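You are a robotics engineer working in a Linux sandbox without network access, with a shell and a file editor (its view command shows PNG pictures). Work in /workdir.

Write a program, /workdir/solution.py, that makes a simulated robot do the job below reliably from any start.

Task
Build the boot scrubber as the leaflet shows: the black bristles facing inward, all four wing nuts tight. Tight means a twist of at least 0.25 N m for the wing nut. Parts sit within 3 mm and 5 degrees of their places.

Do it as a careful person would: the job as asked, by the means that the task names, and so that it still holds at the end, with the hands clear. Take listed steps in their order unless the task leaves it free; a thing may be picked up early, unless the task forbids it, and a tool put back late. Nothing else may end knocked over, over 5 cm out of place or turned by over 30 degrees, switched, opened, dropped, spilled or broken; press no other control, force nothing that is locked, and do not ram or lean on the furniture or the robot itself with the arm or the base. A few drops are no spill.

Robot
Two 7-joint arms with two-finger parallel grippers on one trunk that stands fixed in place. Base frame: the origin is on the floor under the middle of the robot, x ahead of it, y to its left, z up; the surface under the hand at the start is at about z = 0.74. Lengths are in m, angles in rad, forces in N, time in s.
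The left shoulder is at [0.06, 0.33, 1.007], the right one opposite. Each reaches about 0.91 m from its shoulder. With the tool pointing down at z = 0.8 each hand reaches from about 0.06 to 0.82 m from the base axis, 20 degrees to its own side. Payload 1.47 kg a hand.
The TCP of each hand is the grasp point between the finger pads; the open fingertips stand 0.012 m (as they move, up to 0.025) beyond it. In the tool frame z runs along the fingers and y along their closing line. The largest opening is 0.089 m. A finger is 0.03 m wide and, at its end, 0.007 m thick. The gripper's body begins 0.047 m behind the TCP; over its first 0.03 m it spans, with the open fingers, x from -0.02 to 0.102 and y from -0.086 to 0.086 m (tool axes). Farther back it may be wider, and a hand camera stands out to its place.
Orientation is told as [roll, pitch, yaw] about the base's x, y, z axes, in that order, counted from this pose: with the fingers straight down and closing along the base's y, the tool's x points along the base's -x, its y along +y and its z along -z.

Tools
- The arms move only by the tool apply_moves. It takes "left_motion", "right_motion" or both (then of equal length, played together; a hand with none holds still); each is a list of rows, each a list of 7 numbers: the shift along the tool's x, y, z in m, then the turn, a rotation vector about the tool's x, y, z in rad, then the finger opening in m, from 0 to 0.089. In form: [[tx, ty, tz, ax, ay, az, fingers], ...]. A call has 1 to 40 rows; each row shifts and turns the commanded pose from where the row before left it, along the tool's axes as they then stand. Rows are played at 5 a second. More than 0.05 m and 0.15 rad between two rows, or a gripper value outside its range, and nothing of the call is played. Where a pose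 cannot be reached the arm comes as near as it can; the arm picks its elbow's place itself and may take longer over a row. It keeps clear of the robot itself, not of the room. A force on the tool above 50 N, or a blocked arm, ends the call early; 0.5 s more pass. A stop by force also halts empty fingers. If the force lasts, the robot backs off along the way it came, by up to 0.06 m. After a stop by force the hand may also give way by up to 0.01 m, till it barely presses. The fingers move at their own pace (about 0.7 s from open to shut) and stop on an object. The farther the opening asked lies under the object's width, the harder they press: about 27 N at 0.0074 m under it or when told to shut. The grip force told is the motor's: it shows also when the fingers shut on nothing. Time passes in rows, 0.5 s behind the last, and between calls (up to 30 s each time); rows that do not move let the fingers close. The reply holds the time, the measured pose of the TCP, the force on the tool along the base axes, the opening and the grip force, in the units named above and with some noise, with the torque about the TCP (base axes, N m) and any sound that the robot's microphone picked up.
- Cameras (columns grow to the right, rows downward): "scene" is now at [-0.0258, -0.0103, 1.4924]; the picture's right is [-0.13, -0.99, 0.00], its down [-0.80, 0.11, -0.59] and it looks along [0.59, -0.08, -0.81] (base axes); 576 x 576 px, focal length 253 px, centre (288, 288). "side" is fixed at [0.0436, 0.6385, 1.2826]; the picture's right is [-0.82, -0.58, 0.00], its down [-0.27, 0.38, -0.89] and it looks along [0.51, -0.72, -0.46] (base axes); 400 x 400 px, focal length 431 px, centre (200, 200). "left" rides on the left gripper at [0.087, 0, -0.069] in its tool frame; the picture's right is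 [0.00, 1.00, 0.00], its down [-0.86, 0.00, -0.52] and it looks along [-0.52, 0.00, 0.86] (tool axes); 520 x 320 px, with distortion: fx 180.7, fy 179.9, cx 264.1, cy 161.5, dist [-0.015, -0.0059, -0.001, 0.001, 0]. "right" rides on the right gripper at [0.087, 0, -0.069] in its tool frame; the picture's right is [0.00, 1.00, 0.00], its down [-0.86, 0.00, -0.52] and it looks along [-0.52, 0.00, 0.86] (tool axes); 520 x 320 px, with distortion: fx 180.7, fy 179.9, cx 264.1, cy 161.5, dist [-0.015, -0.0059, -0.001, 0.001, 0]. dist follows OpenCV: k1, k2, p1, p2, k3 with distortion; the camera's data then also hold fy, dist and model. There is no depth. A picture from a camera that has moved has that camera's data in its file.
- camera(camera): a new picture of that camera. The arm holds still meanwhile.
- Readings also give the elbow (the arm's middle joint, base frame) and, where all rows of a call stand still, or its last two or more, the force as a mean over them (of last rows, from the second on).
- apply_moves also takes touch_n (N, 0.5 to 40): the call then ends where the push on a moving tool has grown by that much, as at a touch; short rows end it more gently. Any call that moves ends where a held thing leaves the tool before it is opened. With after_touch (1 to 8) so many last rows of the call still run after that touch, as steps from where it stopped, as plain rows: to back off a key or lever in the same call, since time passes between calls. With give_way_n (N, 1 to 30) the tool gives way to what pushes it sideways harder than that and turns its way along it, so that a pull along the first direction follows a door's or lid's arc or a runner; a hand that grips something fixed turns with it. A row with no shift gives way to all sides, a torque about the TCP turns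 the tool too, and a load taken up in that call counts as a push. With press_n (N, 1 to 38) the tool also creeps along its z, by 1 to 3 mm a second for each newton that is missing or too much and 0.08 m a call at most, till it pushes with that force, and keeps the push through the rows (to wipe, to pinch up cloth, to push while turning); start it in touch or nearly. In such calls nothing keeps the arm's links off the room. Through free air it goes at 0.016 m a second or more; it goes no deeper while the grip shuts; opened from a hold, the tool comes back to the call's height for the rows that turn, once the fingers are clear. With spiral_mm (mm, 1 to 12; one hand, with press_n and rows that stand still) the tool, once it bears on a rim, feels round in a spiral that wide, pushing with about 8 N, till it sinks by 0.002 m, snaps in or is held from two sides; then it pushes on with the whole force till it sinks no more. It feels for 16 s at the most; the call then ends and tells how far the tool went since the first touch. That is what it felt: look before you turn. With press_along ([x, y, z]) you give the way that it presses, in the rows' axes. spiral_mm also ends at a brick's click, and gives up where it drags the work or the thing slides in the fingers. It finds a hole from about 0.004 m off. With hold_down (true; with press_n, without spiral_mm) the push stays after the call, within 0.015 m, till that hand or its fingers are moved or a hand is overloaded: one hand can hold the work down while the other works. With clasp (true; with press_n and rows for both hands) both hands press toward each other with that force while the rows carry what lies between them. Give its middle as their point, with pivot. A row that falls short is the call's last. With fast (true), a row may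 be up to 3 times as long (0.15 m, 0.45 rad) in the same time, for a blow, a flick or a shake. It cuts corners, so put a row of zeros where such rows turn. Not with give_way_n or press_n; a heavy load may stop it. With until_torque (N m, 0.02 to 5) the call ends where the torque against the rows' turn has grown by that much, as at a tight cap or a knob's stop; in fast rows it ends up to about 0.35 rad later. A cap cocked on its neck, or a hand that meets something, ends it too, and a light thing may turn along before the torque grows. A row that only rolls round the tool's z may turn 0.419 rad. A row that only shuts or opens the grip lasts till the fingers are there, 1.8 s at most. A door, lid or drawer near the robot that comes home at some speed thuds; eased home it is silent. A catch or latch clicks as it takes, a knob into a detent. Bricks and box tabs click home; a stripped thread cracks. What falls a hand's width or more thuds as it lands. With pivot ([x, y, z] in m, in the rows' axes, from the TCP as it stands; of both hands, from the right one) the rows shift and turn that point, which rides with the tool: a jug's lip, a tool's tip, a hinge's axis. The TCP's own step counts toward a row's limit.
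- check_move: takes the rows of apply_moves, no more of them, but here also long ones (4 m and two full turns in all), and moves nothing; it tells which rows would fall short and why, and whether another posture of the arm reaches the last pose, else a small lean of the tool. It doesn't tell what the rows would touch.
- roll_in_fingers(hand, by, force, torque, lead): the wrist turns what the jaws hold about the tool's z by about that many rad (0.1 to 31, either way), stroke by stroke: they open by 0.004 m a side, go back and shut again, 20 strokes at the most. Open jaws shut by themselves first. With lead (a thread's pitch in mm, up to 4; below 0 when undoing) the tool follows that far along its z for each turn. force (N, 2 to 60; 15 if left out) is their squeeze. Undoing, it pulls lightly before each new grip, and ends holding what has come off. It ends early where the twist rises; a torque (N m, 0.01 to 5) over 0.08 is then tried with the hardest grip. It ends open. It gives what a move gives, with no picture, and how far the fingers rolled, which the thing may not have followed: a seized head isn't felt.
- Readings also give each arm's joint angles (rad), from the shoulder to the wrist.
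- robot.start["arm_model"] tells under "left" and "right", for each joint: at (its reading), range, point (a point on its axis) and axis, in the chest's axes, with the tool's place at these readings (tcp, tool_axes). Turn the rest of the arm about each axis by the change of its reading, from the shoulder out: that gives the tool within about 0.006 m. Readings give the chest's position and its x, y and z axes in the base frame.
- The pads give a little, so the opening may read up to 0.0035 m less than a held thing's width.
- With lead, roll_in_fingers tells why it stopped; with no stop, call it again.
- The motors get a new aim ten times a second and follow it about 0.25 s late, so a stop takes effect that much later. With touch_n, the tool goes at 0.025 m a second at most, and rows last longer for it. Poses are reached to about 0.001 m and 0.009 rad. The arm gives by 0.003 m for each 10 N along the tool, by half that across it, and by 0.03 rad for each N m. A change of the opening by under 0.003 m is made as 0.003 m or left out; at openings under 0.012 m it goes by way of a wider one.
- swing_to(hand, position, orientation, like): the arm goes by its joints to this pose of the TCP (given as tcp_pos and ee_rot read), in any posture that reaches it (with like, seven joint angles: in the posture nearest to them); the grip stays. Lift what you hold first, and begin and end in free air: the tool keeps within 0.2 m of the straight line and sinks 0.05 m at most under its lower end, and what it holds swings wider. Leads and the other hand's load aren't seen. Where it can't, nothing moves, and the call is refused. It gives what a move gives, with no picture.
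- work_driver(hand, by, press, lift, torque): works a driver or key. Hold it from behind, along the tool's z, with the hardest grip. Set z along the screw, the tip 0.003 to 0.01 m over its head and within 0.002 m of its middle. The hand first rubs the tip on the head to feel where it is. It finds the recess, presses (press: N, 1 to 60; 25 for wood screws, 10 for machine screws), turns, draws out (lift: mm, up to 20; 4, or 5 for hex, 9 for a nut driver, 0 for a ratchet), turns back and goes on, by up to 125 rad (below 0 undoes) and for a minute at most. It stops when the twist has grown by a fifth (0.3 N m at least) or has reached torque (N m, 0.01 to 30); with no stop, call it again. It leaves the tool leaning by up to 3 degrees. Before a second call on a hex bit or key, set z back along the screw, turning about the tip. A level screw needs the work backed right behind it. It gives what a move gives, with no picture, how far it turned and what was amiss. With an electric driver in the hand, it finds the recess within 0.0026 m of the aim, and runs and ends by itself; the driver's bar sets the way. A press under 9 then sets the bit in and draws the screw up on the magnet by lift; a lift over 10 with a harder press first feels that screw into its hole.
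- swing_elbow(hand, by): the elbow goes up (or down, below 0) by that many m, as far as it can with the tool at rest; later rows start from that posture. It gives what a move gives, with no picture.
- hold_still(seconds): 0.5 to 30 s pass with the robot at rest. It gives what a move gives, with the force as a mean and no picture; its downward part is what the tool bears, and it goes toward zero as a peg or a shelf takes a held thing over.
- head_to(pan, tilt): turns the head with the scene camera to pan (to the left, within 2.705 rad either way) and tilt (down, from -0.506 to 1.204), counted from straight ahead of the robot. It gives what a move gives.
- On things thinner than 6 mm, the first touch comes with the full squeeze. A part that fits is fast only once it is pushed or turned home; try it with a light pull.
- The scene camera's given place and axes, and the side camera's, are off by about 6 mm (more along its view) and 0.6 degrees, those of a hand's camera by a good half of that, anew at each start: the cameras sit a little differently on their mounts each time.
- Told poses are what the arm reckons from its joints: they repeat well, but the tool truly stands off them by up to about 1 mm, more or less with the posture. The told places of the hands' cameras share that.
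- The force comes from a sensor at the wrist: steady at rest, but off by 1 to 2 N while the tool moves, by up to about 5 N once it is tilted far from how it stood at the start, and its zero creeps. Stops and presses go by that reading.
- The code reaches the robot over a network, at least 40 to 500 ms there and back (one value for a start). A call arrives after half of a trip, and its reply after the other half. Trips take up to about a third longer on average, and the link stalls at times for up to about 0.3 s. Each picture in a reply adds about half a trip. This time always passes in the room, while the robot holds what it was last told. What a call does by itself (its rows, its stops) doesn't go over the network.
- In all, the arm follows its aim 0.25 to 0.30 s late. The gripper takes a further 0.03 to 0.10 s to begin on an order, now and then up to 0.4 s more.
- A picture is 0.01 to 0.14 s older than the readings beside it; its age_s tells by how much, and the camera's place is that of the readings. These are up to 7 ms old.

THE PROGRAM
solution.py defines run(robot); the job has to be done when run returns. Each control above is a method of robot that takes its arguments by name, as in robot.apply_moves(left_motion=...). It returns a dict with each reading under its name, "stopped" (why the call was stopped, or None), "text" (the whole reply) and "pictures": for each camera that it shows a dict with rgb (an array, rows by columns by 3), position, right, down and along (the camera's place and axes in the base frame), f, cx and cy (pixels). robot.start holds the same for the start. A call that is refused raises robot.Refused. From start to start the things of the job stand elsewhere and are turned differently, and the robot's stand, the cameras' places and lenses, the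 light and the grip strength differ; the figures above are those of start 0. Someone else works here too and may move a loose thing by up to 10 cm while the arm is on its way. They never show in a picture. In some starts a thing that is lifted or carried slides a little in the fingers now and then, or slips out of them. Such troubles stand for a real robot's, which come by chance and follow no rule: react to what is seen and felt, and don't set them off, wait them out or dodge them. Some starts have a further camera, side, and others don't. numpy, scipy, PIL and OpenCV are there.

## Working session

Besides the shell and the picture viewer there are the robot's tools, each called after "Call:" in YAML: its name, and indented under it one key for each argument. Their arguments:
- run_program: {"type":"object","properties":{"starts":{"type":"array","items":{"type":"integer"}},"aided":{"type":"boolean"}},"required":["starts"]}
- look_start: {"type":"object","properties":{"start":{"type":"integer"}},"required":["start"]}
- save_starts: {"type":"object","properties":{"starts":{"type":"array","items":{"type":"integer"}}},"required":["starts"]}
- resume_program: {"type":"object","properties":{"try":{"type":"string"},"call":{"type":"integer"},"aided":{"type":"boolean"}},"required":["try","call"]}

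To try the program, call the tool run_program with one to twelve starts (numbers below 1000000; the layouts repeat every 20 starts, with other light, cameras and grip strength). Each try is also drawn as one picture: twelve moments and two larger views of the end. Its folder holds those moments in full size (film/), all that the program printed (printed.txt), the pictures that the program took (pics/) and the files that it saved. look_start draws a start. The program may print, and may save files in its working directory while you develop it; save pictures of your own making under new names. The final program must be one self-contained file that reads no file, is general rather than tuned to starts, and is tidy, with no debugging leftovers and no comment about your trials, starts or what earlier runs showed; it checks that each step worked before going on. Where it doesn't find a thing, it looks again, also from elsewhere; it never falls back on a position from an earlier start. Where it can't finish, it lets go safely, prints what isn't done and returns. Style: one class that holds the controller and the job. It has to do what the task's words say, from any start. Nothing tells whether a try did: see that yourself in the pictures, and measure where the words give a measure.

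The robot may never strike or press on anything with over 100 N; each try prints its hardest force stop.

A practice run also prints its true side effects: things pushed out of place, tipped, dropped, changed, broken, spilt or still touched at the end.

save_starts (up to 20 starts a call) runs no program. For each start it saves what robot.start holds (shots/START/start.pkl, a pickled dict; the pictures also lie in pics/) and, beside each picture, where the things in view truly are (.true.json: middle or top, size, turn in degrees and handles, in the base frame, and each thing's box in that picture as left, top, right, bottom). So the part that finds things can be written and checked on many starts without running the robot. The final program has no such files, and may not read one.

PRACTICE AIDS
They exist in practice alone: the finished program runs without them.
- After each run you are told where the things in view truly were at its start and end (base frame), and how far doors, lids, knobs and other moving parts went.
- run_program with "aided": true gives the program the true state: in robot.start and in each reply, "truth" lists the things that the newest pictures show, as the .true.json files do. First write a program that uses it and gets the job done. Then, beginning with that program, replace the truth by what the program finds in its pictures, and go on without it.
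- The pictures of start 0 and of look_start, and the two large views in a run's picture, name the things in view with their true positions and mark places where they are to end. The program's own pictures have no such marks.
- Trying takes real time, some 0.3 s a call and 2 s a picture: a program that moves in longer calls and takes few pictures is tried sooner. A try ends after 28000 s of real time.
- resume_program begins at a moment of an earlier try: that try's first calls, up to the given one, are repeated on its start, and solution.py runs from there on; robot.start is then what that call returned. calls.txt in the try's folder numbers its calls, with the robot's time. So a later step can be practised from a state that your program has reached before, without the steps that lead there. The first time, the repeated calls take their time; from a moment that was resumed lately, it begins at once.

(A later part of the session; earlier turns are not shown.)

```bash
cd /workdir/dev; cat src/40_plan.py; sed -n 1,250p src/50_job.py
```

```text
# ---------------------------------------------------------------- planning

BOTH_WAYS = (0, np.pi)
FLIP = pose(axes=HAND_DOWN)
MEETING = (0.46, 0, 0.96)           # where one hand passes a part to the other
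PARKED = (-0.62, -0.86, 0.0, 2.49, 0.0, 1.52, -2.2)     # the joints of an arm that is out of the way, its elbow high
SHORT = "out of reach"              # how a reply tells that the arm fell short
TOPS = {"frame": 0.012, "peg board": 0.008, "rest": 0.004}      # where other things can stand on these
THREAD = 0.008                      # how far a nut runs down its stud, from the first turn to the side brush
SPANNER, CLEAR = 0.022, 0.052       # openings at which the fingers push a nut's wings round, and pass them by
TIGHT = 0.45                        # the twist that a nut is pulled to, in N m
# Per kind, in the order of the leaflet. seats: the poses in the frame's axes by which each place can be taken.
# entry: how far above its seat a part first meets the frame; home: from where on it is guided and may be let go.
# anchor: the point to hold it by; offsets: other places along it. tips: how far the fingertips stay above its foot.
# spare, slack: the extra opening to take it and to let it go. axes: those of its own that the fingers can close
# along, the one for mounting first. landings: tilts in degrees from which it falls upright, or a step nearer to that.
PARTS = {
    "sole brush": Record(
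        seats=[[flat(0, y, 0.012, yaw) for yaw in BOTH_WAYS] for y in (-0.031, 0.031)], entry=0.020, home=0.011,
        anchor=(0, 0, 0.014), offsets=(0, 0.02, -0.02, 0.04, -0.04), tips=(0.021, 0.003), spare=0.024, slack=0.008,
        axes=(1, 2), landings=(0, 25, 45, 90, 125)),
    "mud bar": Record(
        seats=[[flat(-0.110, 0, 0.012, yaw + np.pi / 2) for yaw in BOTH_WAYS]], entry=0.050, home=0.024,
        anchor=(0, 0, 0.0225), offsets=(0, 0.018, -0.018, 0.036, -0.036), tips=(0.017, 0.026), spare=0.026,
        slack=0.008, axes=(1, 2), landings=(0,)),
    "side brush": Record(
        seats=[[flat(0, -0.105, 0.052)], [flat(0, 0.105, 0.052, np.pi)]], entry=0.056, home=0.028,
        anchor=(0, 0.01, 0.02), offsets=(0, 0.02, -0.02, 0.068, -0.068), tips=(0.006, 0.016, 0.028), spare=0.026,
        slack=0.014, axes=(1, 2), landings=(0, 15, 30)),
    "wing nut": Record(
        seats=[[flat(x, y, 0.092 + THREAD, yaw) for yaw in np.arange(12) * np.pi / 6]
               for x in (-0.065, 0.065) for y in (-0.105, 0.105)], entry=0.008, home=0.004,
        anchor=(0, 0, 0.015), offsets=(0,), tips=(0.004, 0.007, 0.010), spare=0.014, slack=0.013,
        axes=(0, 1), landings=(0, 15, 30, 90, 140)),
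}


def middle_of(thing):
    return carry(thing.place, SHAPES[thing.kind].middle)


def right_way_up(kind, place):
    """The mud bar and the side brush are the same upside down."""
    if kind in ("mud bar", "side brush") and place[2, 2] < 0:
        return place @ pose((0, 0, SHAPES[kind].size[2]), np.diag([-1.0, 1.0, -1.0]))
    return place


def laid_flat(kind, place):
    """The pose nearest to this one in which the thing lies on the bench with one of its axes plumb."""
    model, axis = SHAPES[kind], np.abs(place[2, :3]).argmax()
    axes = spin(swing(place[:3, axis] * np.sign(place[2, axis]), UP)) @ place[:3, :3]
    level = pose(carry(place, model.middle) - axes @ model.middle, axes)
    return shifted(level, UP * (TABLE - carry(level, model.corners)[:, 2].min()))


def shoulder(hand):
    return np.array([0.06, 0.33 * SIDE[hand], 1.007])


def spare_reach(points):
    """How far within the reach of the nearer arm these points of the bench lie."""
    return 0.77 - np.min([np.linalg.norm((points - shoulder(hand))[..., :2], axis=-1) for hand in SIDE], axis=0)


def arm_terms(hand, tool):
    """The wrist's place as seen from the shoulder, the tool's lean and yaw, and the twist of the last joint."""
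    wrist = carry(tool, -0.247 * UP) - shoulder(hand)
    heading, lean = np.arctan2(wrist[1], wrist[0]), swing(-UP, tool[:3, 2])
    ahead = spin(-lean) @ -tool[:3, 0]
    twist = (SIDE[hand] * (np.arctan2(ahead[1], ahead[0]) - heading) + 0.15) % (2 * np.pi) - 0.15
    return Record(wrist=wrist, radius=np.hypot(*wrist[:2]), limit=np.sqrt(max(0.642 ** 2 - wrist[2] ** 2, 0)) + 0.076,
                  outward=unit(wrist * (1, 1, 0)), lean=lean, twist=twist, yaw=heading + SIDE[hand] * twist)


def upright_tool(hand, point, twist):
    """The tool pointing down at a point, with that twist of the last joint."""
    yaw = np.arctan2(*(point - shoulder(hand))[1::-1]) + SIDE[hand] * twist
    return pose(point, spin(UP * yaw) @ HAND_DOWN)


def strain(hand, tool):
    """How awkward a pose is for the arm; infinite where it is out of reach or would straighten the wrist."""
    arm = arm_terms(hand, tool)
    if not (0.24 < arm.radius < arm.limit and 0.1 < arm.twist < 5.9 and arm.outward[0] > 0.2
            and tool[:3, 2] @ arm.outward < 0.3 + 2 * max(arm.radius - 0.5, 0)):
        return np.inf
    return (40 * max(arm.radius - arm.limit + 0.025, 0) + 3 * max(abs(arm.twist - 3) - 2.5, 0)
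            + 2 * np.linalg.norm(arm.lean) + 3 * max(-SIDE[hand] * tool[1, 3], 0))


def within_reach(hand, tool):
    arm = arm_terms(hand, tool)
    return shifted(tool, arm.outward * (np.clip(arm.radius, 0.25, arm.limit + 0.003) - arm.radius))


def eased(steps):
    """Shares of a way that set off and arrive gently, none more than 1 / steps beyond the one before."""
    count = int(np.pi / 2 * steps) + 1
    return (1 - np.cos(np.pi * np.arange(1, count + 1) / count)) / 2


def line(start, goal, step):
    """Poses on the shortest way from start to goal."""
    shift, turn = goal[:3, 3] - start[:3, 3], Rotation.from_matrix(goal[:3, :3] @ start[:3, :3].T).as_rotvec()
    return [pose(start[:3, 3] + s * shift, spin(s * turn) @ start[:3, :3])
            for s in eased(np.divide(gap(start, goal), (step, 0.1)).max())]


def route(hand, start, goal, step, turn):
    """Poses from start to goal that keep the last joint within its range."""
    one, two = arm_terms(hand, start), arm_terms(hand, goal)
    angle = abs(two.yaw - one.yaw) + np.linalg.norm(two.lean - one.lean)
    return [pose(start[:3, 3] * (1 - s) + goal[:3, 3] * s,
                 spin(one.lean * (1 - s) + two.lean * s) @ spin(UP * (one.yaw * (1 - s) + two.yaw * s)) @ HAND_DOWN)
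            for s in eased(max(gap(start, goal)[0] / step, angle / turn))]


def rows_through(start, poses, width, longest=(0.048, 0.145)):
    """Rows that lead the tool through the poses; a step that is too long for one row is split."""
    rows = []
    for a, b in zip([start, *poses], poses):
        count = int(np.divide(gap(a, b), longest).max()) + 1
        step = inverse(a) @ b
        turn = Rotation.from_matrix(step[:3, :3]).as_rotvec() / count
        rows += [[*(step[:3, 3] / count @ spin(turn * k)).tolist(), *turn.tolist(), float(np.clip(width, 0, 0.089))]
                 for k in range(count)]
    return rows


def cloud_of(things):
    return np.vstack([carry(thing.place, SHAPES[thing.kind].cloud) for thing in things]).astype(np.float32)


def fence(bench):
    """Points on two upright planes a little beyond the bench's ends, where walls may stand."""
    x, z = np.mgrid[0:0.9:0.04, TABLE:1.3:0.04].reshape(2, -1)
    planes = [np.c_[x, (offset + 0.13 - normal[0] * x) / normal[1], z]
              for normal, offset in zip(bench.normals, bench.offsets) if abs(normal[1]) > 0.7]
    return np.vstack(planes).astype(np.float32)


def room_for(solids, place, cloud, floor=True):
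    """How far the solids, put at that place, keep from the cloud's points and the bench; 0.03 at most."""
    local = carry(inverse(place).astype(np.float32), cloud)
    room = 0.03
    for solid in solids:
        low, high = solid.corners.min(0) - room, solid.corners.max(0) + room
        near = local[(local[:, 2] > low[2]) & (local[:, 2] < high[2])]
        near = near[np.all((near > low) & (near < high), 1)]
        room = min(room, -depth_in(solid, near).max(initial=-1))
        if floor:
            room = min(room, carry(place, solid.corners)[:, 2].min() - TABLE)
    return room


def crowding(tool, width, cloud):
    """The cost of having the hand at a pose: none with room to spare, infinite where it would run into something."""
    solids = hand_solids(round(width * 1000))
    fingers, body = room_for(solids[:4], tool, cloud, False), room_for(solids[4:], tool, cloud)
    if fingers < -0.002 or body < 0.001:
        return np.inf
    return 400 * max(0.005 - fingers, 0) + 150 * max(0.015 - body, 0)


def roomiest(options, width, cloud):
    """The cheapest option once the crowding at its last pose is counted in, or None."""
    best = Record(cost=np.inf)
    for option in sorted(options, key=lambda option: option.cost)[:80]:
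        if option.cost >= best.cost:
            break
        option.cost += crowding(option.poses[-1], width, cloud) / 2
        best = min(best, option, key=lambda option: option.cost)
    return best if best.cost < np.inf else None


def approaches(thing):
    """Ways to bring the hand to a thing: its pose at the pinch, the thing's axis that it closes along, a cost."""
    part, place = PARTS[thing.kind], thing.place
    leans, slides = (0, 0.2, -0.2, 0.4, -0.4), (0, 0.007, -0.007) if tilt(place) > 0.5 and 0 in part.axes else (0,)
    for axis, flip, lean, offset, slide in itertools.product(part.axes, (1, -1), leans, part.offsets, slides):
        own = place[:3, axis] * flip
        for closing in [own] * int(abs(own[2]) < 0.72) + [unit(own * (1, 1, 0))] * int(0.08 < abs(own[2]) < 0.45):
            approach = spin(closing * lean) @ unit(closing * closing[2] - UP)
            base = pose(carry(place, np.add(part.anchor, (offset, 0, 0))),
                        np.c_[np.cross(closing, approach), closing, approach])
            cost = 45 * abs(offset) + 60 * abs(slide) + abs(lean) + 0.3 * (closing is not own)
            yield base @ pose((slide, 0, 0)), axis, cost


def grasps(thing):
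    """The ways to take a thing: the tool's pose, the thing's pose in the shut hand, its width there, and a cost."""
    part, place = PARTS[thing.kind], thing.place
    cloud = carry(place, np.vstack([SHAPES[thing.kind].cloud, SHAPES[thing.kind].seams.points]))
    for base, axis, cost in approaches(thing):
        local = carry(inverse(base), cloud)
        window = local[abs(local[:, 0]) < 0.015]
        corner = 0.013 * abs(base[2, 0]) + (np.ptp(window[:, 1]) / 2 + 0.01) * abs(base[2, 1])
        room = base[2, 3] - carry(base, window)[:, 2].min() - corner
        for rank, tips in enumerate(part.tips):
            tips = np.clip(room - 0.008, 0.001, tips) if tilt(place) > 0.3 and not rank else tips
            depth = (room - tips) / -base[2, 2]
            pinched = window[window[:, 2] < depth - 0.002, 1]
            width = np.ptp(pinched) if len(pinched) > 3 else 0
            if not 0.003 < width < 0.075 or axis == 0 and depth < 0.0048:
                continue
            shut = nudged(base, np.array([0, (pinched.min() + pinched.max()) / 2, depth - fingertip(width), 0, 0, 0]))
            tip = pose((0, 0, fingertip(width)))
            askews = (0,) if thing.kind == "wing nut" else (0, 0.18, -0.18)
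            for askew, spare in itertools.product(askews, (part.spare, part.spare / 2)):
                yield Record(tool=shut @ tip @ pose(axes=spin((askew, 0, 0))) @ pose((0, 0, -0.006 * bool(askew)))
                             @ inverse(tip), hold=inverse(shut) @ place, width=width, axis=axis, low=tips < 0.002,
                             opening=min(width + spare, 0.089), bite=depth - window[:, 2].min(),
                             cost=cost + 0.7 * rank + 8 * abs(askew) + 0.6 * (spare < part.spare))


def scoops(nut):
    """Likewise for taking a nut however it lies, any way round: the shutting fingers turn it as they like."""
    cloud, wings, hub = carry(nut.place, SHAPES[nut.kind].cloud), np.arctan2(*nut.place[1::-1, 0]), 0.018
    for yaw, lean, slide, tips in itertools.product(np.arange(16) * np.pi / 8, (0, 0.25, -0.25, 0.5, -0.5),
                                                    (0, 0.007, -0.007), (0.001, 0.006, 0.012)):
        base = pose(middle_of(nut), spin(UP * (wings + yaw)) @ spin((0, lean, 0)) @ HAND_DOWN) @ pose((slide, 0, 0))
        local = carry(inverse(base), cloud)
        depth = (base[2, 3] - cloud[:, 2].min() - tips - 0.013 * abs(base[2, 0])) / -base[2, 2]
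        pinched = (abs(local[:, 0]) < 0.013) & (local[:, 2] < depth - 0.002)
        if pinched.mean() < 0.3:
            continue
        tool = base @ pose((0, (local[:, 1].min() + local[:, 1].max()) / 2, depth - fingertip(hub)))
        cost = 5 * (1 - pinched.mean()) + abs(lean) + 80 * abs(slide) + 0.8 * abs(np.sin(2 * yaw))
        for spare in (0.014, 0.007):
            yield Record(tool=tool, hold=inverse(tool) @ nut.place, width=hub, axis=None, low=tips < 0.002, bite=0,
                         opening=np.ptp(local[:, 1]) + spare, cost=cost + 0.6 * (spare < 0.01))
# ---------------------------------------------------------------- the controller and the job

class Scrubber:
    def __init__(self, robot):
        self.robot = robot
        self.readings = dict(robot.start)
        self.rng = np.random.default_rng(0)
        self.corrections = {name: np.zeros(6) for name in ("scene", "left", "right")}
        self.bench = self.frame = None
        self.things = []                # everything believed to be on the bench; seat is set once a part is mounted
        self.frame_sure = False
        self.parked = set()
        self.misses = []                # tool poses at which a grasp came to nothing
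        self.ruled_out = []             # points at which something looked like a part but could not be taken
        self.last_seen = shoulder("right")      # where a loose part was last seen; a search begins there
        self.undone = []                # what the job still lacks, in words

    # ------------------------------------------------------------ moving

    def call(self, control, **arguments):
        reply = getattr(self.robot, control)(**arguments)
        self.readings.update(reply)
        return reply

    def tool(self, hand):
        axes = Rotation.from_euler("xyz", self.readings[hand + "_ee_rot"]).as_matrix() @ HAND_DOWN
        return pose(self.readings[hand + "_tcp_pos"], axes)

    def width(self, hand):
        return self.readings[hand + "_width"]

    def play(self, hand, rows, **options):
        """Plays the rows; gives the reason if they were cut short."""
        self.parked.discard(hand)
        for first in range(0, len(rows), 40):
            reply = self.call("apply_moves", **{hand + "_motion": rows[first:first + 40]}, **options)
            if reply["stopped"] or SHORT in reply["text"]:
                return reply["stopped"] or SHORT
        return None

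    def follow(self, hand, poses, opening, **options):
        return self.play(hand, rows_through(self.tool(hand), [*poses, poses[-1]], opening), **options)

    def glide(self, hand, goal, opening, step=0.02, **options):
        return self.follow(hand, line(self.tool(hand), goal, step), opening, **options)

    def settle(self, hand, goal, opening):
        """Works off what is left between the tool and the goal."""
        for _ in range(2):
            distance, angle = gap(self.tool(hand), goal)
            if distance < 0.001 and angle < 0.011 or self.glide(hand, goal, opening):
                return

    def fingers(self, hand, opening):
        self.play(hand, [[0, 0, 0, 0, 0, 0, float(np.clip(opening, 0, 0.089))]])

    def can_follow(self, hand, goals):
        """Whether the arm can pass through these poses."""
        self.take_turn(hand)
        poses = [self.tool(hand)]
        for goal in goals:
            *way, last = route(hand, poses[-1], goal, 0.35, 1.2)
            poses += [*(within_reach(hand, point) for point in way), last]
        rows = rows_through(poses[0], poses[1:], self.width(hand), np.inf)
        try:
            return "short" not in self.robot.check_move(**{hand + "_motion": rows})["text"]
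        except self.robot.Refused:
            return False

    def cloud(self, without=None):
        """Points of all that a hand has to keep clear of."""
        return np.vstack([cloud_of([thing for thing in self.things if thing is not without]), fence(self.bench)])

    def travel(self, hand, goal, opening, held=None):
        """Goes up, across and down to the goal, high enough to clear everything with the hand and what it holds.
        Tells whether it got there."""
        start, cloud = self.tool(hand), self.cloud(held) if self.things else np.zeros((0, 3))
        solids = hand_solids(round(1000 * (self.width(hand) if held else max(opening, self.width(hand)))))

        def room(tool):
            loads = [shifted(tool @ held.hold, -UP * sag) for sag in (0, 0.02)] if held else []
            rooms = [room_for(SHAPES[held.kind].hull, load, cloud) for load in loads]
            return min([room_for(solids, tool, cloud[::2]), *rooms])

        for height in np.arange(min(start[2, 3], goal[2, 3]), 1.16, 0.012):
            over = [within_reach(hand, shifted(end, UP * max(height - end[2, 3], 0))) for end in (start, goal)]
            if all(room(within_reach(hand, tool)) > 0.016 for tool in [over[0], *route(hand, *over, 0.04, 0.4)]):
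                break
        poses = [start]
        for corner in (*over, goal):
            if max(gap(poses[-1], corner)) > 0.0005:
                *way, last = route(hand, poses[-1], corner, 0.035 if held else 0.045, 0.13)
                poses += [*(within_reach(hand, tool) for tool in way), last]
        poses = poses[1:] or [goal]
        while poses and self.follow(hand, poses, opening) == SHORT:
            poses = poses[np.argmin([np.dot(gap(self.tool(hand), tool), (1, 0.2)) for tool in poses]) + 1:]
        if not held:
            self.raise_elbow(hand)
        return np.all(np.less(gap(self.tool(hand), goal), (0.02, 0.2)))

    def raise_elbow(self, hand):
        """Left to itself the elbow sinks outward, toward walls and the ends of the joints' ranges."""
        elbow, wrist = self.readings[hand + "_elbow"] - shoulder(hand), arm_terms(hand, self.tool(hand)).wrist
        if abs(unit(np.cross(wrist, elbow))[2]) > 0.4:
            self.call("swing_elbow", hand=hand, by=0.3)

    def park(self, hand):
        """Draws the hand back and up, then swings the arm aside."""
        if hand in self.parked:
            return
        arm, aside = arm_terms(hand, self.tool(hand)), upright_tool(hand, (0.24, 0.48 * SIDE[hand], 1.05), 0.9)
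        ahead = spin(UP * np.clip(np.arcsin(arm.outward[1]), -0.45, 0.45))[:, 0]
        self.travel(hand, upright_tool(hand, shoulder(hand) + 0.38 * ahead, np.clip(arm.twist, 0.6, 5.4)), 0.06)
        try:
            self.call("swing_to", hand=hand, position=aside[:3, 3].tolist(), like=list(PARKED),
                      orientation=Rotation.from_matrix(aside[:3, :3] @ HAND_DOWN).as_euler("xyz").tolist())
        except self.robot.Refused:
            self.travel(hand, aside, 0.06)
        self.parked.add(hand)

    def take_turn(self, hand):
        self.park(OTHER[hand])

    # ------------------------------------------------------------ seeing

    def look(self, camera):
        view = make_view(camera, self.robot.camera(camera=camera)["pictures"][camera], self.corrections[camera])
        if camera in SIDE:
            mask_hand(view, self.tool(camera), self.width(camera))
        return view

    def look_at_bench(self, tilt_down=0.95):
        for hand in sorted(SIDE, key=lambda hand: -SIDE[hand] * self.tool(hand)[1, 3]):
            self.park(hand)
        self.call("head_to", pan=0.0, tilt=tilt_down)
        return self.look("scene")

    def viewpoint(self, hand, point, twist):
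        """The hand's pose as near above the point, and as near to that twist, as reach and room allow."""
        twists, cloud = sorted(np.arange(0.4, 5.7, 0.4), key=lambda other: abs(other - twist)), self.cloud()
        for rise, twist in itertools.product(np.arange(0, 0.25, 0.03), twists[:5]):
            tool = within_reach(hand, upright_tool(hand, point + UP * rise, twist))
            if room_for(hand_solids(70), tool, cloud) > 0.02:
                break
        return tool

    def look_from(self, hand, tool):
        self.take_turn(hand)
        self.travel(hand, tool, 0.07)
        return self.look(hand)

    def look_round(self, hand, thing, height):
        """Pictures of the thing's place from two sides, with as little as possible in the way."""
        point, now = middle_of(thing), arm_terms(hand, self.tool(hand)).twist
        far = np.linalg.norm(within_reach(hand, upright_tool(hand, point + UP * height, now))[:2, 3] - point[:2]) > 0.03
        marks = point + 0.012 * spin(np.outer(np.arange(4) * np.pi / 2, UP))[:, 0]
        solids = [moved(solid, other.place) for other in self.things if other is not thing
                  and np.linalg.norm(middle_of(other) - point) < 0.3 for solid in SHAPES[other.kind].solids]

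        @functools.cache
        def stand(twist, side):
            aside = upright_tool(hand, point, twist)[:3, 1] * 0.03 * side
            tool = self.viewpoint(hand, point + aside + UP * height, twist)
            return tool, hidden(marks, carry(tool, CAMERA), solids).mean()

        best = Record(cost=np.inf)
        pairs = [(abs(one - (0.6 if far else now)) / (2 if far else 8) + abs(two - 3) / 50, one, two)
                 for one in np.arange(0.6, 5.6, 0.4) for two in (one + 1.4, one - 1.4) if 0.3 < two < 5.7]
        for (cost, one, two), side in itertools.product(sorted(pairs), (1, -1)):
            if cost >= best.cost:
                break
            tools, covered = zip(stand(one, side), stand(two, -side))
            best = min(best, Record(cost=cost + 2 * sum(covered), tools=tools), key=lambda pair: pair.cost)
        return [self.look_from(hand, tool) for tool in best.tools]

    def floors_near(self, point, others, loose):
        """Heights at which something near that point could rest."""
        tops = [thing.place[2, 3] + TOPS[thing.kind] for thing in others if thing.kind in TOPS
                and np.linalg.norm(cloud_of([thing])[:, :2] - point[:2], axis=1).min() < 0.05]
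        if loose and others:
            cloud = cloud_of(others)
            near = cloud[(np.linalg.norm(cloud[:, :2] - point[:2], axis=1) < 0.09) & (cloud[:, 2] < TABLE + 0.11), 2]
            tops += [*self.rng.choice(near, 6)] if len(near) else []
        return np.array([TABLE] * max(len(tops), 1) + tops)

    def add_thing(self, kind, place):
        self.things.append(
            Record(kind=kind, place=right_way_up(kind, place), seat=None, hand=None, hold=None, failures=0))
        return self.things[-1]

    def loose(self, kind):
        return [thing for thing in self.things if thing.kind == kind and thing.seat is None]

    def forget(self, things):
        self.things = [thing for thing in self.things if not any(thing is other for other in things)]

    def spot(self, views, kinds, loose=False):
        """Notes where things of these kinds seem to be, the most convincing first."""
        kinds = list(kinds)
        while kinds:
            finds = {kind: locate(views, SHAPES[kind], np.array([0.55, 0, TABLE + 0.02]), 0.9, self.bench, self.things,
                                  self.rng, [TABLE + 0.004 * (kind == "mud bar")], loose)
                     for kind in dict.fromkeys(kinds)}
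            finds = {kind: find for kind, find in finds.items() if find and find.quality > 0.5}
            if not finds:
                return
            kind = max(finds, key=lambda kind: finds[kind].quality)
            self.add_thing(kind, finds[kind].place)
            kinds.remove(kind)

    def views_of_frame(self, hand):
        middle = middle_of(self.frame) * (1, 1, 0)
        stops = [(0.5, -0.09, 0.06, 0.93), (1.8, -0.02, -0.09, 0.98), (3.1, 0.0, 0.0, 0.91), (4.4, -0.08, -0.03, 0.91),
                 (5.6, -0.03, 0.09, 0.99)]
        return [self.look_from(hand, self.viewpoint(hand, middle + (x, y * SIDE[hand], z), twist))
                for twist, x, y, z in stops]

    def guess_frame(self, views, model):
        """The two poses, half a turn apart, in which the views may show the frame."""
        others = [thing for thing in self.things if thing is not self.frame and thing.seat is None]
        find = locate(views, model, middle_of(self.frame), 0.3, self.bench, others, self.rng, [TABLE])
        return [find.place, find.place @ flat(-0.0252, 0, 0, np.pi)] if find else []

    def measure_frame(self, hand, known):
        """Measures the bare frame from several sides, and with it how the hand's camera sits on its mount."""
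        views, model = self.views_of_frame(hand), SHAPES["frame"]
        shift, turn = (0.002, 0.005) if known else (0.01, 0.05)
        fits = [fit_edges(views, model, guess, [shift, shift, 0.0004, 0.001, 0.001, turn], (12, 8, 5, 3, 2, 1.5),
                          mount=(self.corrections[hand], [0.004, 0.004, 0.006, 0.008, 0.008, 0.008]))
                for guess in ([self.frame.place] if known else self.guess_frame(views, model))]
        place, support, correction = max(fits, key=lambda fit: fit[1], default=(None, 0, None))
        self.frame_sure = support >= 0.6
        if self.frame_sure:
            self.frame.place, self.corrections[hand] = place, correction
        return self.frame_sure

    def find_frame(self):
        """Looks for the frame, with all that is mounted on it, after it was not seen in its place."""
        back, nearer = inverse(self.frame.place), self.nearer_hand(middle_of(self.frame))
        model = shape([moved(solid, back @ thing.place) for thing in self.things
                       if thing is self.frame or thing.seat is not None for solid in SHAPES[thing.kind].solids], 0.02)
        for camera in (nearer, OTHER[nearer], "scene", nearer):
            views = self.views_of_frame(camera) if camera in SIDE else [self.look_at_bench()]
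            fits = [fit_edges(views, model, guess, [0.01, 0.01, 0, 0, 0, 0.05], (12, 8, 5, 3, 1.5))
                    for guess in (self.frame.place, *self.guess_frame(views, model))]
            place, support, _ = max(fits, key=lambda fit: fit[1])
            if support > 0.45:
                self.move_frame(place)
                self.frame_sure = camera in SIDE and self.track_frame(views)
            if self.frame_sure:
```

```bash
cd /workdir/dev; sed -n 251,580p src/50_job.py
```

```text
                return
        raise RuntimeError("the frame is not where it was")

    def move_frame(self, place):
        for thing in self.things:
            if thing.seat is not None:
                thing.place = place @ inverse(self.frame.place) @ thing.place
        self.frame.place = place

    def survey(self):
        """Finds the bench and all that is on it, and sets the three cameras right by the frame."""
        for tilt_down in (0.95, 0.85, 1.05):
            view = self.look_at_bench(tilt_down)
            self.bench, self.things = find_bench(view), []
            if not self.bench:
                continue
            self.spot([view], ["leaflet"])
            self.spot([view], ["frame"])
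            self.frame = next(iter(self.loose("frame")), None)
            if self.frame and self.measure_frame("left", False) and self.measure_frame("right", True):
                break
        else:
            raise RuntimeError("the frame was not found")
        view = self.look_at_bench(tilt_down)
        _, _, self.corrections["scene"] = fit_edges(
            [view], SHAPES["frame"], self.frame.place, np.zeros(6), (12, 8, 5, 3, 1.5),
            mount=(np.zeros(6), [0.006, 0.006, 0.012, 0.012, 0.012, 0.012]))
        self.bench, self.things = find_bench(view) or self.bench, [self.frame]
        if (place := find_hand_brush(view)) is not None:
            self.add_thing("hand brush", place)
        for kinds in (["leaflet"], ["sole brush", "side brush"] * 2, ["peg board"], ["rest with bar"]):
            self.spot([view], kinds)
        for rest in self.loose("rest with bar"):
            rest.kind = "rest"
            self.add_thing("mud bar", shifted(rest.place, UP * 0.004))
        self.spot([view], ["wing nut"] * 4)

    def recognise(self, views, thing, radius, guesses):
        """The pose in which the close views show the thing, within that radius of its believed place, if they do."""
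        kind, model, near = thing.kind, SHAPES[thing.kind], middle_of(thing)
        others = [other for other in self.things if other is not thing]
        screens = [other for other in others if other.kind not in ("leaflet", "wing nut")]
        taken = self.ruled_out + [middle_of(other) for other in others if other.kind == kind and other.seat is not None]
        step, clues = model.size[0] / 40 + 0.002, [evidence(view, model, self.bench, others) for view in views]

        def fitted(guess):
            plumb = np.abs(guess[2, :3]) > 0.9998
            loose = not plumb.any()
            spread = np.r_[np.where(plumb, 0.002, step + 0.001 * loose), np.where(plumb, 0.1, 0.15 * loose)]
            place, support, _ = fit_edges(views, model, guess, spread, (7, 4, 2.5, 1.5), screens, in_sight=0.45)
            middle = carry(place, model.middle)
            away = np.linalg.norm(middle - near)
            support -= 0.25 * max(0.1 - likeness(clues, model, place), 0)       # bristles bear out any outline
            support *= all(np.linalg.norm(middle - point) > 0.015 for point in taken)
            return Record(kind=kind, place=place, support=support, merit=support - 0.07 * loose - 1.5 * away)

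        fits, tried = [fit for fit in map(fitted, guesses) if fit.support > 0.6], []
        for _ in range(3):
            finds = [locate(views, model, near, radius, self.bench, others + tried, self.rng,
                            self.floors_near(near, others, loose), loose) for loose in (False, True)]
            fresh = [fitted(find.place) for find in finds if find and find.quality > 0.4]
            best = max(fits + fresh, key=lambda fit: fit.merit, default=None)
            if best and best.support > 0.5:
                rivals = [best.place @ pose((x, 0, 0)) for x in (-1.5 * step, 1.5 * step)]
                rivals += [level for level in [laid_flat(kind, best.place)] if gap(level, best.place)[0] < 0.008]
                best = max([best, *map(fitted, rivals)], key=lambda fit: fit.merit + 0.02 * (fit is best))
                return right_way_up(kind, best.place)
            if not fresh:
                break
            tried.append(max(fresh, key=lambda fit: fit.merit))
        return None

    def nearer_hand(self, point):
        return min(SIDE, key=lambda hand: np.linalg.norm(point - shoulder(hand)))

    def inspect(self, thing, hand=None):
        """Looks closely where the thing should be, and round it. Tells whether it is there, and notes how it lies."""
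        hand = hand or self.nearer_hand(middle_of(thing))
        if self.look_for(thing, hand, 0.05):
            return True
        return self.look_for(thing, hand, 0.16) and self.look_for(thing, self.nearer_hand(middle_of(thing)), 0.04)

    def look_for(self, thing, hand, radius):
        point, length = middle_of(thing), SHAPES[thing.kind].size[0]
        views = self.look_round(hand, thing, 0.02 + 0.6 * radius + 0.35 * length)
        guesses = [thing.place]
        for other in self.loose("peg board") + self.loose("rest"):
            if np.linalg.norm(middle_of(other) - point) < 0.17:
                self.track(other, views, 0.02)
        if np.linalg.norm(point - middle_of(self.frame)) < 0.17:
            self.frame_sure = self.track_frame(views)
            seats = [self.frame.place @ local for seat in self.free_seats(thing.kind)
                     for local in PARTS[thing.kind].seats[seat]]
            guesses += [seat for seat in seats if gap(seat, thing.place)[0] < 0.04 and gap(seat, thing.place)[1] < 1.6]
        place = self.recognise(views, thing, radius + length / 3, guesses)
        if place is not None:
            thing.place = place
            thing.failures *= np.linalg.norm(middle_of(thing) - point) < 0.04
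            self.forget([other for other in self.loose(thing.kind) if other is not thing
                         and np.linalg.norm(middle_of(other) - middle_of(thing)) < 0.02])
        return place is not None

    def searches(self, kind):
        """Ever more thorough looks for a loose part: from the head, then from close by all over the bench."""
        for shift in (0, 0.07):
            self.spot([self.look_at_bench()], [kind] * 2, loose=bool(shift))
            yield
            grid = [np.array([x + shift, y + shift, TABLE])
                    for x in (0.29, 0.47, 0.65) for y in np.arange(-0.7, 0.7, 0.2)]
            first = self.nearer_hand(self.last_seen)
            grid.sort(key=lambda point: np.linalg.norm(point - self.last_seen) + (self.nearer_hand(point) != first))
            for point in (point for point in grid if inside_bench(self.bench, point) > -0.03):
                thing = self.add_thing(kind, pose(point))
                if not self.look_for(thing, self.nearer_hand(point), 0.16):
                    self.forget([thing])
                yield
            self.ruled_out = []

    def find(self, kind, latest):
        """A loose part of that kind, seen from close by: the one that was handled last, if it is still about."""
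        if latest:
            if self.inspect(latest, latest.hand):
                return latest
            self.forget([latest])
            self.spot([self.look_at_bench()], [kind], loose=True)
        for _ in itertools.chain([None], self.searches(kind)):
            while self.loose(kind):
                plans = [(self.plan_mounting(thing, False), thing) for thing in self.loose(kind)]
                plan, thing = min(plans, key=lambda pair: pair[0].cost if pair[0] else np.inf)
                if self.inspect(thing, plan and plan.hand):
                    return thing
                self.forget([thing])
        raise RuntimeError(f"no loose {kind} was found")

    def track(self, thing, views, limit=0.008):
        """Follows small shifts of a lying thing in new pictures. Tells whether it is still there."""
        level = np.abs(thing.place[2, :3])
        spread = np.r_[0.003 * (1 - level) + 0.0003, 0.05 * level + 0.003]
        if thing.kind == "mud bar":     # its ends hardly show from above
            spread[0] = 0.0002
        screens = [other for other in self.things if other is not thing and other.kind not in ("leaflet", "wing nut")]
        place, support, _ = fit_edges(views, SHAPES[thing.kind], thing.place, spread, (900 * limit, 7, 3, 1.5), screens)
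        if support < 0.5 or gap(place, thing.place)[0] > limit:
            return False
        thing.place = place
        return True

    def measure_hold(self, hand, thing, view):
        """Measures how the thing sits in the fingers, where it may have slid or swung. Tells whether it is seen."""
        if abs(self.width(hand) - thing.width) > 0.004:
            return False
        tool, model = self.tool(hand), SHAPES[thing.kind]
        held, closing = tool @ thing.hold, np.abs(thing.hold[1, :3])
        if thing.kind == "mud bar" and closing[1] > 0.9:        # edge-on, only its place across the fingers shows
            thing.place = fit_edges([view], model, held, [0, 0.0005, 0, 0, 0, 0.003])[0]
            thing.hold = inverse(tool) @ thing.place
            return True
        pinch = tool @ pose((0, 0, fingertip(thing.width) - 0.008))

        def merit(fit):
            return fit[1] - 3 * gap(fit[0], held)[0]

        steady = np.r_[0.0002 + 0.003 * np.abs(held[2, :3]), np.full(3, 0.002)]
        fits = [fit_edges([view], model, shifted(held, -UP * sag), steady, (8, 4, 2.5, 1.5))[:2]
                for sag in (0, 0.006, 0.012, 0.019, -0.005)]
        if max(fits, key=merit)[1] < 0.75:
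            free = np.r_[0.003 - 0.0027 * closing, 0.004 + 0.04 * closing]
            for shift, sag, swung in itertools.product((0, 0.008, -0.008, 0.02, -0.02), (0, 0.009, 0.02),
                                                       (0, 0.1, -0.1, 0.25, -0.25)):
                guess = pinch @ pose((shift, 0, sag), spin((0, swung, 0))) @ inverse(pinch) @ held
                place, support, _ = fit_edges([view], model, guess, free, (10, 5, 2.5, 1.5))
                fits.append((place, support - 0.15))
        place, support = max(fits, key=merit)
        if support < 0.45:
            return False
        thing.place, thing.hold = place, inverse(tool) @ place
        return True

    def track_frame(self, views):
        """Follows small shifts of the frame in new pictures. Tells whether it is still there."""
        screens, best = [thing for thing in self.things if thing.kind in PARTS], (None, 0)
        changes = itertools.product((0, 0.008, -0.008), (0, 0.008, -0.008), (0, 0.05, -0.05))
        for x, y, yaw in sorted(changes, key=np.count_nonzero):
            fit = fit_edges(views, SHAPES["frame"], self.frame.place @ flat(x, y, 0, yaw),
                            [0.002, 0.002, 0, 0, 0, 0.006], (6, 3, 1.5), screens)
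            best = max(best, fit, key=lambda fit: fit[1])
            if best[1] > 0.68:
                break
        if best[1] > 0.5:
            self.move_frame(best[0])
        return best[1] > 0.5

    # ------------------------------------------------------------ choosing grasps

    def free_seats(self, kind):
        taken = [thing.seat for thing in self.things if thing.kind == kind]
        return [seat for seat in range(len(PARTS[kind].seats)) if seat not in taken]

    def cheapest(self, thing, follow_up, check=True, ways=grasps):
        """The cheapest grasp together with what follow_up makes of it: a record with a cost and poses, or None."""
        cloud, sequels, best = self.cloud(thing), {}, Record(cost=np.inf)
        cloud = cloud[np.linalg.norm(cloud - middle_of(thing), axis=1) < 0.35]
        options = [(grasp.cost + strain(hand, grasp.tool), hand, grasp) for grasp in ways(thing) for hand in SIDE]
        for cost, hand, grasp in sorted(options, key=lambda option: option[0]):
            key = hand, grasp.hold.tobytes()
            if cost >= best.cost or sequels.get(key, True) is None:
                continue
            cost += crowding(grasp.tool, grasp.opening, cloud)
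            cost += sum(1.5 for miss in self.misses if np.all(np.less(gap(miss, grasp.tool), (0.0025, 0.1))))
            if cost < best.cost and key not in sequels:
                sequels[key] = follow_up(hand, grasp)
            if cost < best.cost and sequels[key] and cost + sequels[key].cost < best.cost and (
                    not check or self.can_follow(hand, [grasp.tool, *sequels[key].poses])):
                best = Record(**{**vars(sequels[key]), "cost": cost + sequels[key].cost}, hand=hand, grasp=grasp)
        return best if best.cost < np.inf else None

    def seatings(self, thing):
        """A function that tells how a hand with a given grasp on the thing best puts it on a free seat."""
        part, cloud = PARTS[thing.kind], self.cloud(thing)
        seats = {hand: [seat for seat in self.free_seats(thing.kind) if self.serves(hand, thing.kind, seat, cloud)]
                 for hand in SIDE}

        def seating(hand, grasp):
            if grasp.axis != part.axes[0] or tilt(FLIP @ grasp.hold) > 0.55:
                return None
            options = []
            for seat, local in ((seat, local) for seat in seats[hand] for local in part.seats[seat]):
                tool = self.frame.place @ local @ inverse(grasp.hold)
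                over = shifted(tool, UP * (part.entry + 0.004))
                cost = max(strain(hand, tool), strain(hand, over)) + 2 * gap(tool, grasp.tool)[0]
                cost += 0.1 * abs(arm_terms(hand, tool).twist - arm_terms(hand, grasp.tool).twist)
                options.append(Record(cost=cost, seat=seat, local=local, poses=[over, tool], onward=None))
            return roomiest(options, grasp.width + part.slack, cloud)

        return seating

    def free_spots(self, thing):
        """Well spread points of the bench with room all round, each with a cost, the nearest first."""
        cloud = self.cloud(thing)
        spots = np.array(list(itertools.product(np.arange(0.25, 0.72, 0.025), np.arange(-0.6, 0.6, 0.025), [TABLE])))
        room = KDTree(cloud[cloud[:, 2] < TABLE + 0.1, :2]).query(spots[:, :2])[0]
        room = np.minimum(room, inside_bench(self.bench, spots)) - SHAPES[thing.kind].size[0] / 2
        costs = 3 * np.linalg.norm(spots - middle_of(thing), axis=1) + 60 * np.maximum(0.045 - room, 0)
        chosen = []
        for k in np.argsort(costs):
            if room[k] > 0.012 and all(np.linalg.norm(spots[k] - spot) > 0.06 for _, spot in chosen):
                chosen.append((costs[k], spots[k]))
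        return chosen

    def landings(self, thing, as_it_lies=False):
        """Likewise for setting it down: upright or nearer to that, else in the open; if it is upright or is to stay
        as it lies, for a hand that can mount it."""
        part, cloud, model = PARTS[thing.kind], self.cloud(thing), SHAPES[thing.kind]
        spots, now = self.free_spots(thing), np.degrees(tilt(thing.place))
        attitudes = [(angle / 25 + 4 * (angle > 60), spin((sign * np.radians(angle), 0, 0)))
                     for angle in part.landings if angle < now - 25 or not angle for sign in (1, -1)[:1 + bool(angle)]]
        if as_it_lies:
            attitudes = [(0, thing.place[:3, :3])]
        elif now > 8 and thing.kind != "wing nut" or thing.hold is not None:
            attitudes.append((20, thing.place[:3, :3]))
        if now < 8 or as_it_lies or thing.hold is not None:
            hands = {hand for hand in SIDE for seat in self.free_seats(thing.kind)
                     if self.serves(hand, thing.kind, seat, cloud)}
            spots = [(cost, spot) for cost, spot in spots if np.linalg.norm(spot - middle_of(thing)) > 0.05 and any(
                strain(hand, upright_tool(hand, spot + UP * 0.1, 3)) < 0.5 for hand in hands)]

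        def landing(hand, grasp):
            opening, options = grasp.width + part.slack, []
            fingers = carry(inverse(grasp.hold), hand_points(opening))
            for cost, attitude in attitudes:
                foot = (model.corners @ attitude[2]).min()
                drop = max(foot - (fingers @ attitude[2]).min() + 0.001, 0)
                tool = pose(UP * (drop - foot) - attitude @ model.middle * (1, 1, 0), attitude) @ inverse(grasp.hold)
                if drop < 0.008 and tool[2, 2] < -0.42:
                    options += [Record(cost=cost + 200 * drop + far + strain(hand, goal), seat=None, onward=None,
                                       poses=[shifted(goal, UP * 0.02), goal])
                                for far, spot in spots[:24] for yaw in np.arange(12) * np.pi / 6
                                for goal in [flat(*spot, yaw) @ tool]]
            return roomiest(options, opening, cloud)

        return landing

    def passings(self, thing):
        """Likewise for passing a long part that lies on its side to the other hand, which takes it the right way."""
        part, seating = PARTS[thing.kind], self.seatings(thing)
        takings = [grasp for grasp in grasps(Record(kind=thing.kind, place=np.eye(4)))
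                   if grasp.axis == part.axes[0] and grasp.tool[2, 2] < -0.999 and grasp.opening > grasp.width + 0.02]

        def passing(hand, grasp):
            options = []
            for yaw, taking in itertools.product(BOTH_WAYS, takings):
                tool = pose(MEETING, spin((-SIDE[hand] * np.pi / 4, 0, 0)) @ spin(UP * yaw) @ HAND_DOWN)
                taker = tool @ grasp.hold @ inverse(taking.hold)
                cost = taking.cost + strain(hand, tool) + strain(OTHER[hand], taker)
                if cost == np.inf or taker[2, 2] > -0.55:
                    continue
                giver = carry(tool, hand_points(grasp.opening))
                room = room_for(hand_solids(round(1000 * taking.opening)), taker, giver)
                if room > 0.018:
                    cost += 150 * (0.03 - room) + 4 * (not seating(OTHER[hand], taking))
                    options.append(Record(cost=cost, seat=None, poses=[tool], onward=taking))
            return min(options, key=lambda option: option.cost, default=None)

        return passing

    def plan_mounting(self, thing, check=True):
        return self.cheapest(thing, self.seatings(thing), check)

    def plan_detour(self, thing):
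        """What to do with a part that cannot be put on a seat the way it lies."""
        on_its_side = thing.kind != "wing nut" and abs(thing.place[2, 2]) < 0.5
        return on_its_side and self.cheapest(thing, self.passings(thing)) or self.cheapest(thing, self.landings(thing))

    def plan_scoop(self, thing):
        """How to bring a nut out into the open, whichever way up."""
        return self.cheapest(thing, self.landings(thing, True), ways=scoops) if thing.kind == "wing nut" else None

    def plan_move(self, thing):
        """The next move for a loose part. After a failed grasp it is first tried in another way."""
        if thing.failures >= 6:
            return None
        planners = [self.plan_scoop] * (thing.failures % 2) + [self.plan_mounting, self.plan_detour, self.plan_scoop]
        return next(filter(None, (planner(thing) for planner in planners)), None)

    def serves(self, hand, kind, seat, cloud):
        """Whether the hand can work at that seat."""
        if kind == "wing nut":
            return self.stroke_end(hand, seat, cloud) is not None
        over = (self.frame.place @ PARTS[kind].seats[seat][0])[:3, 3] + UP * 0.08
        return arm_terms(hand, upright_tool(hand, over, 3)).radius < 0.73
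```

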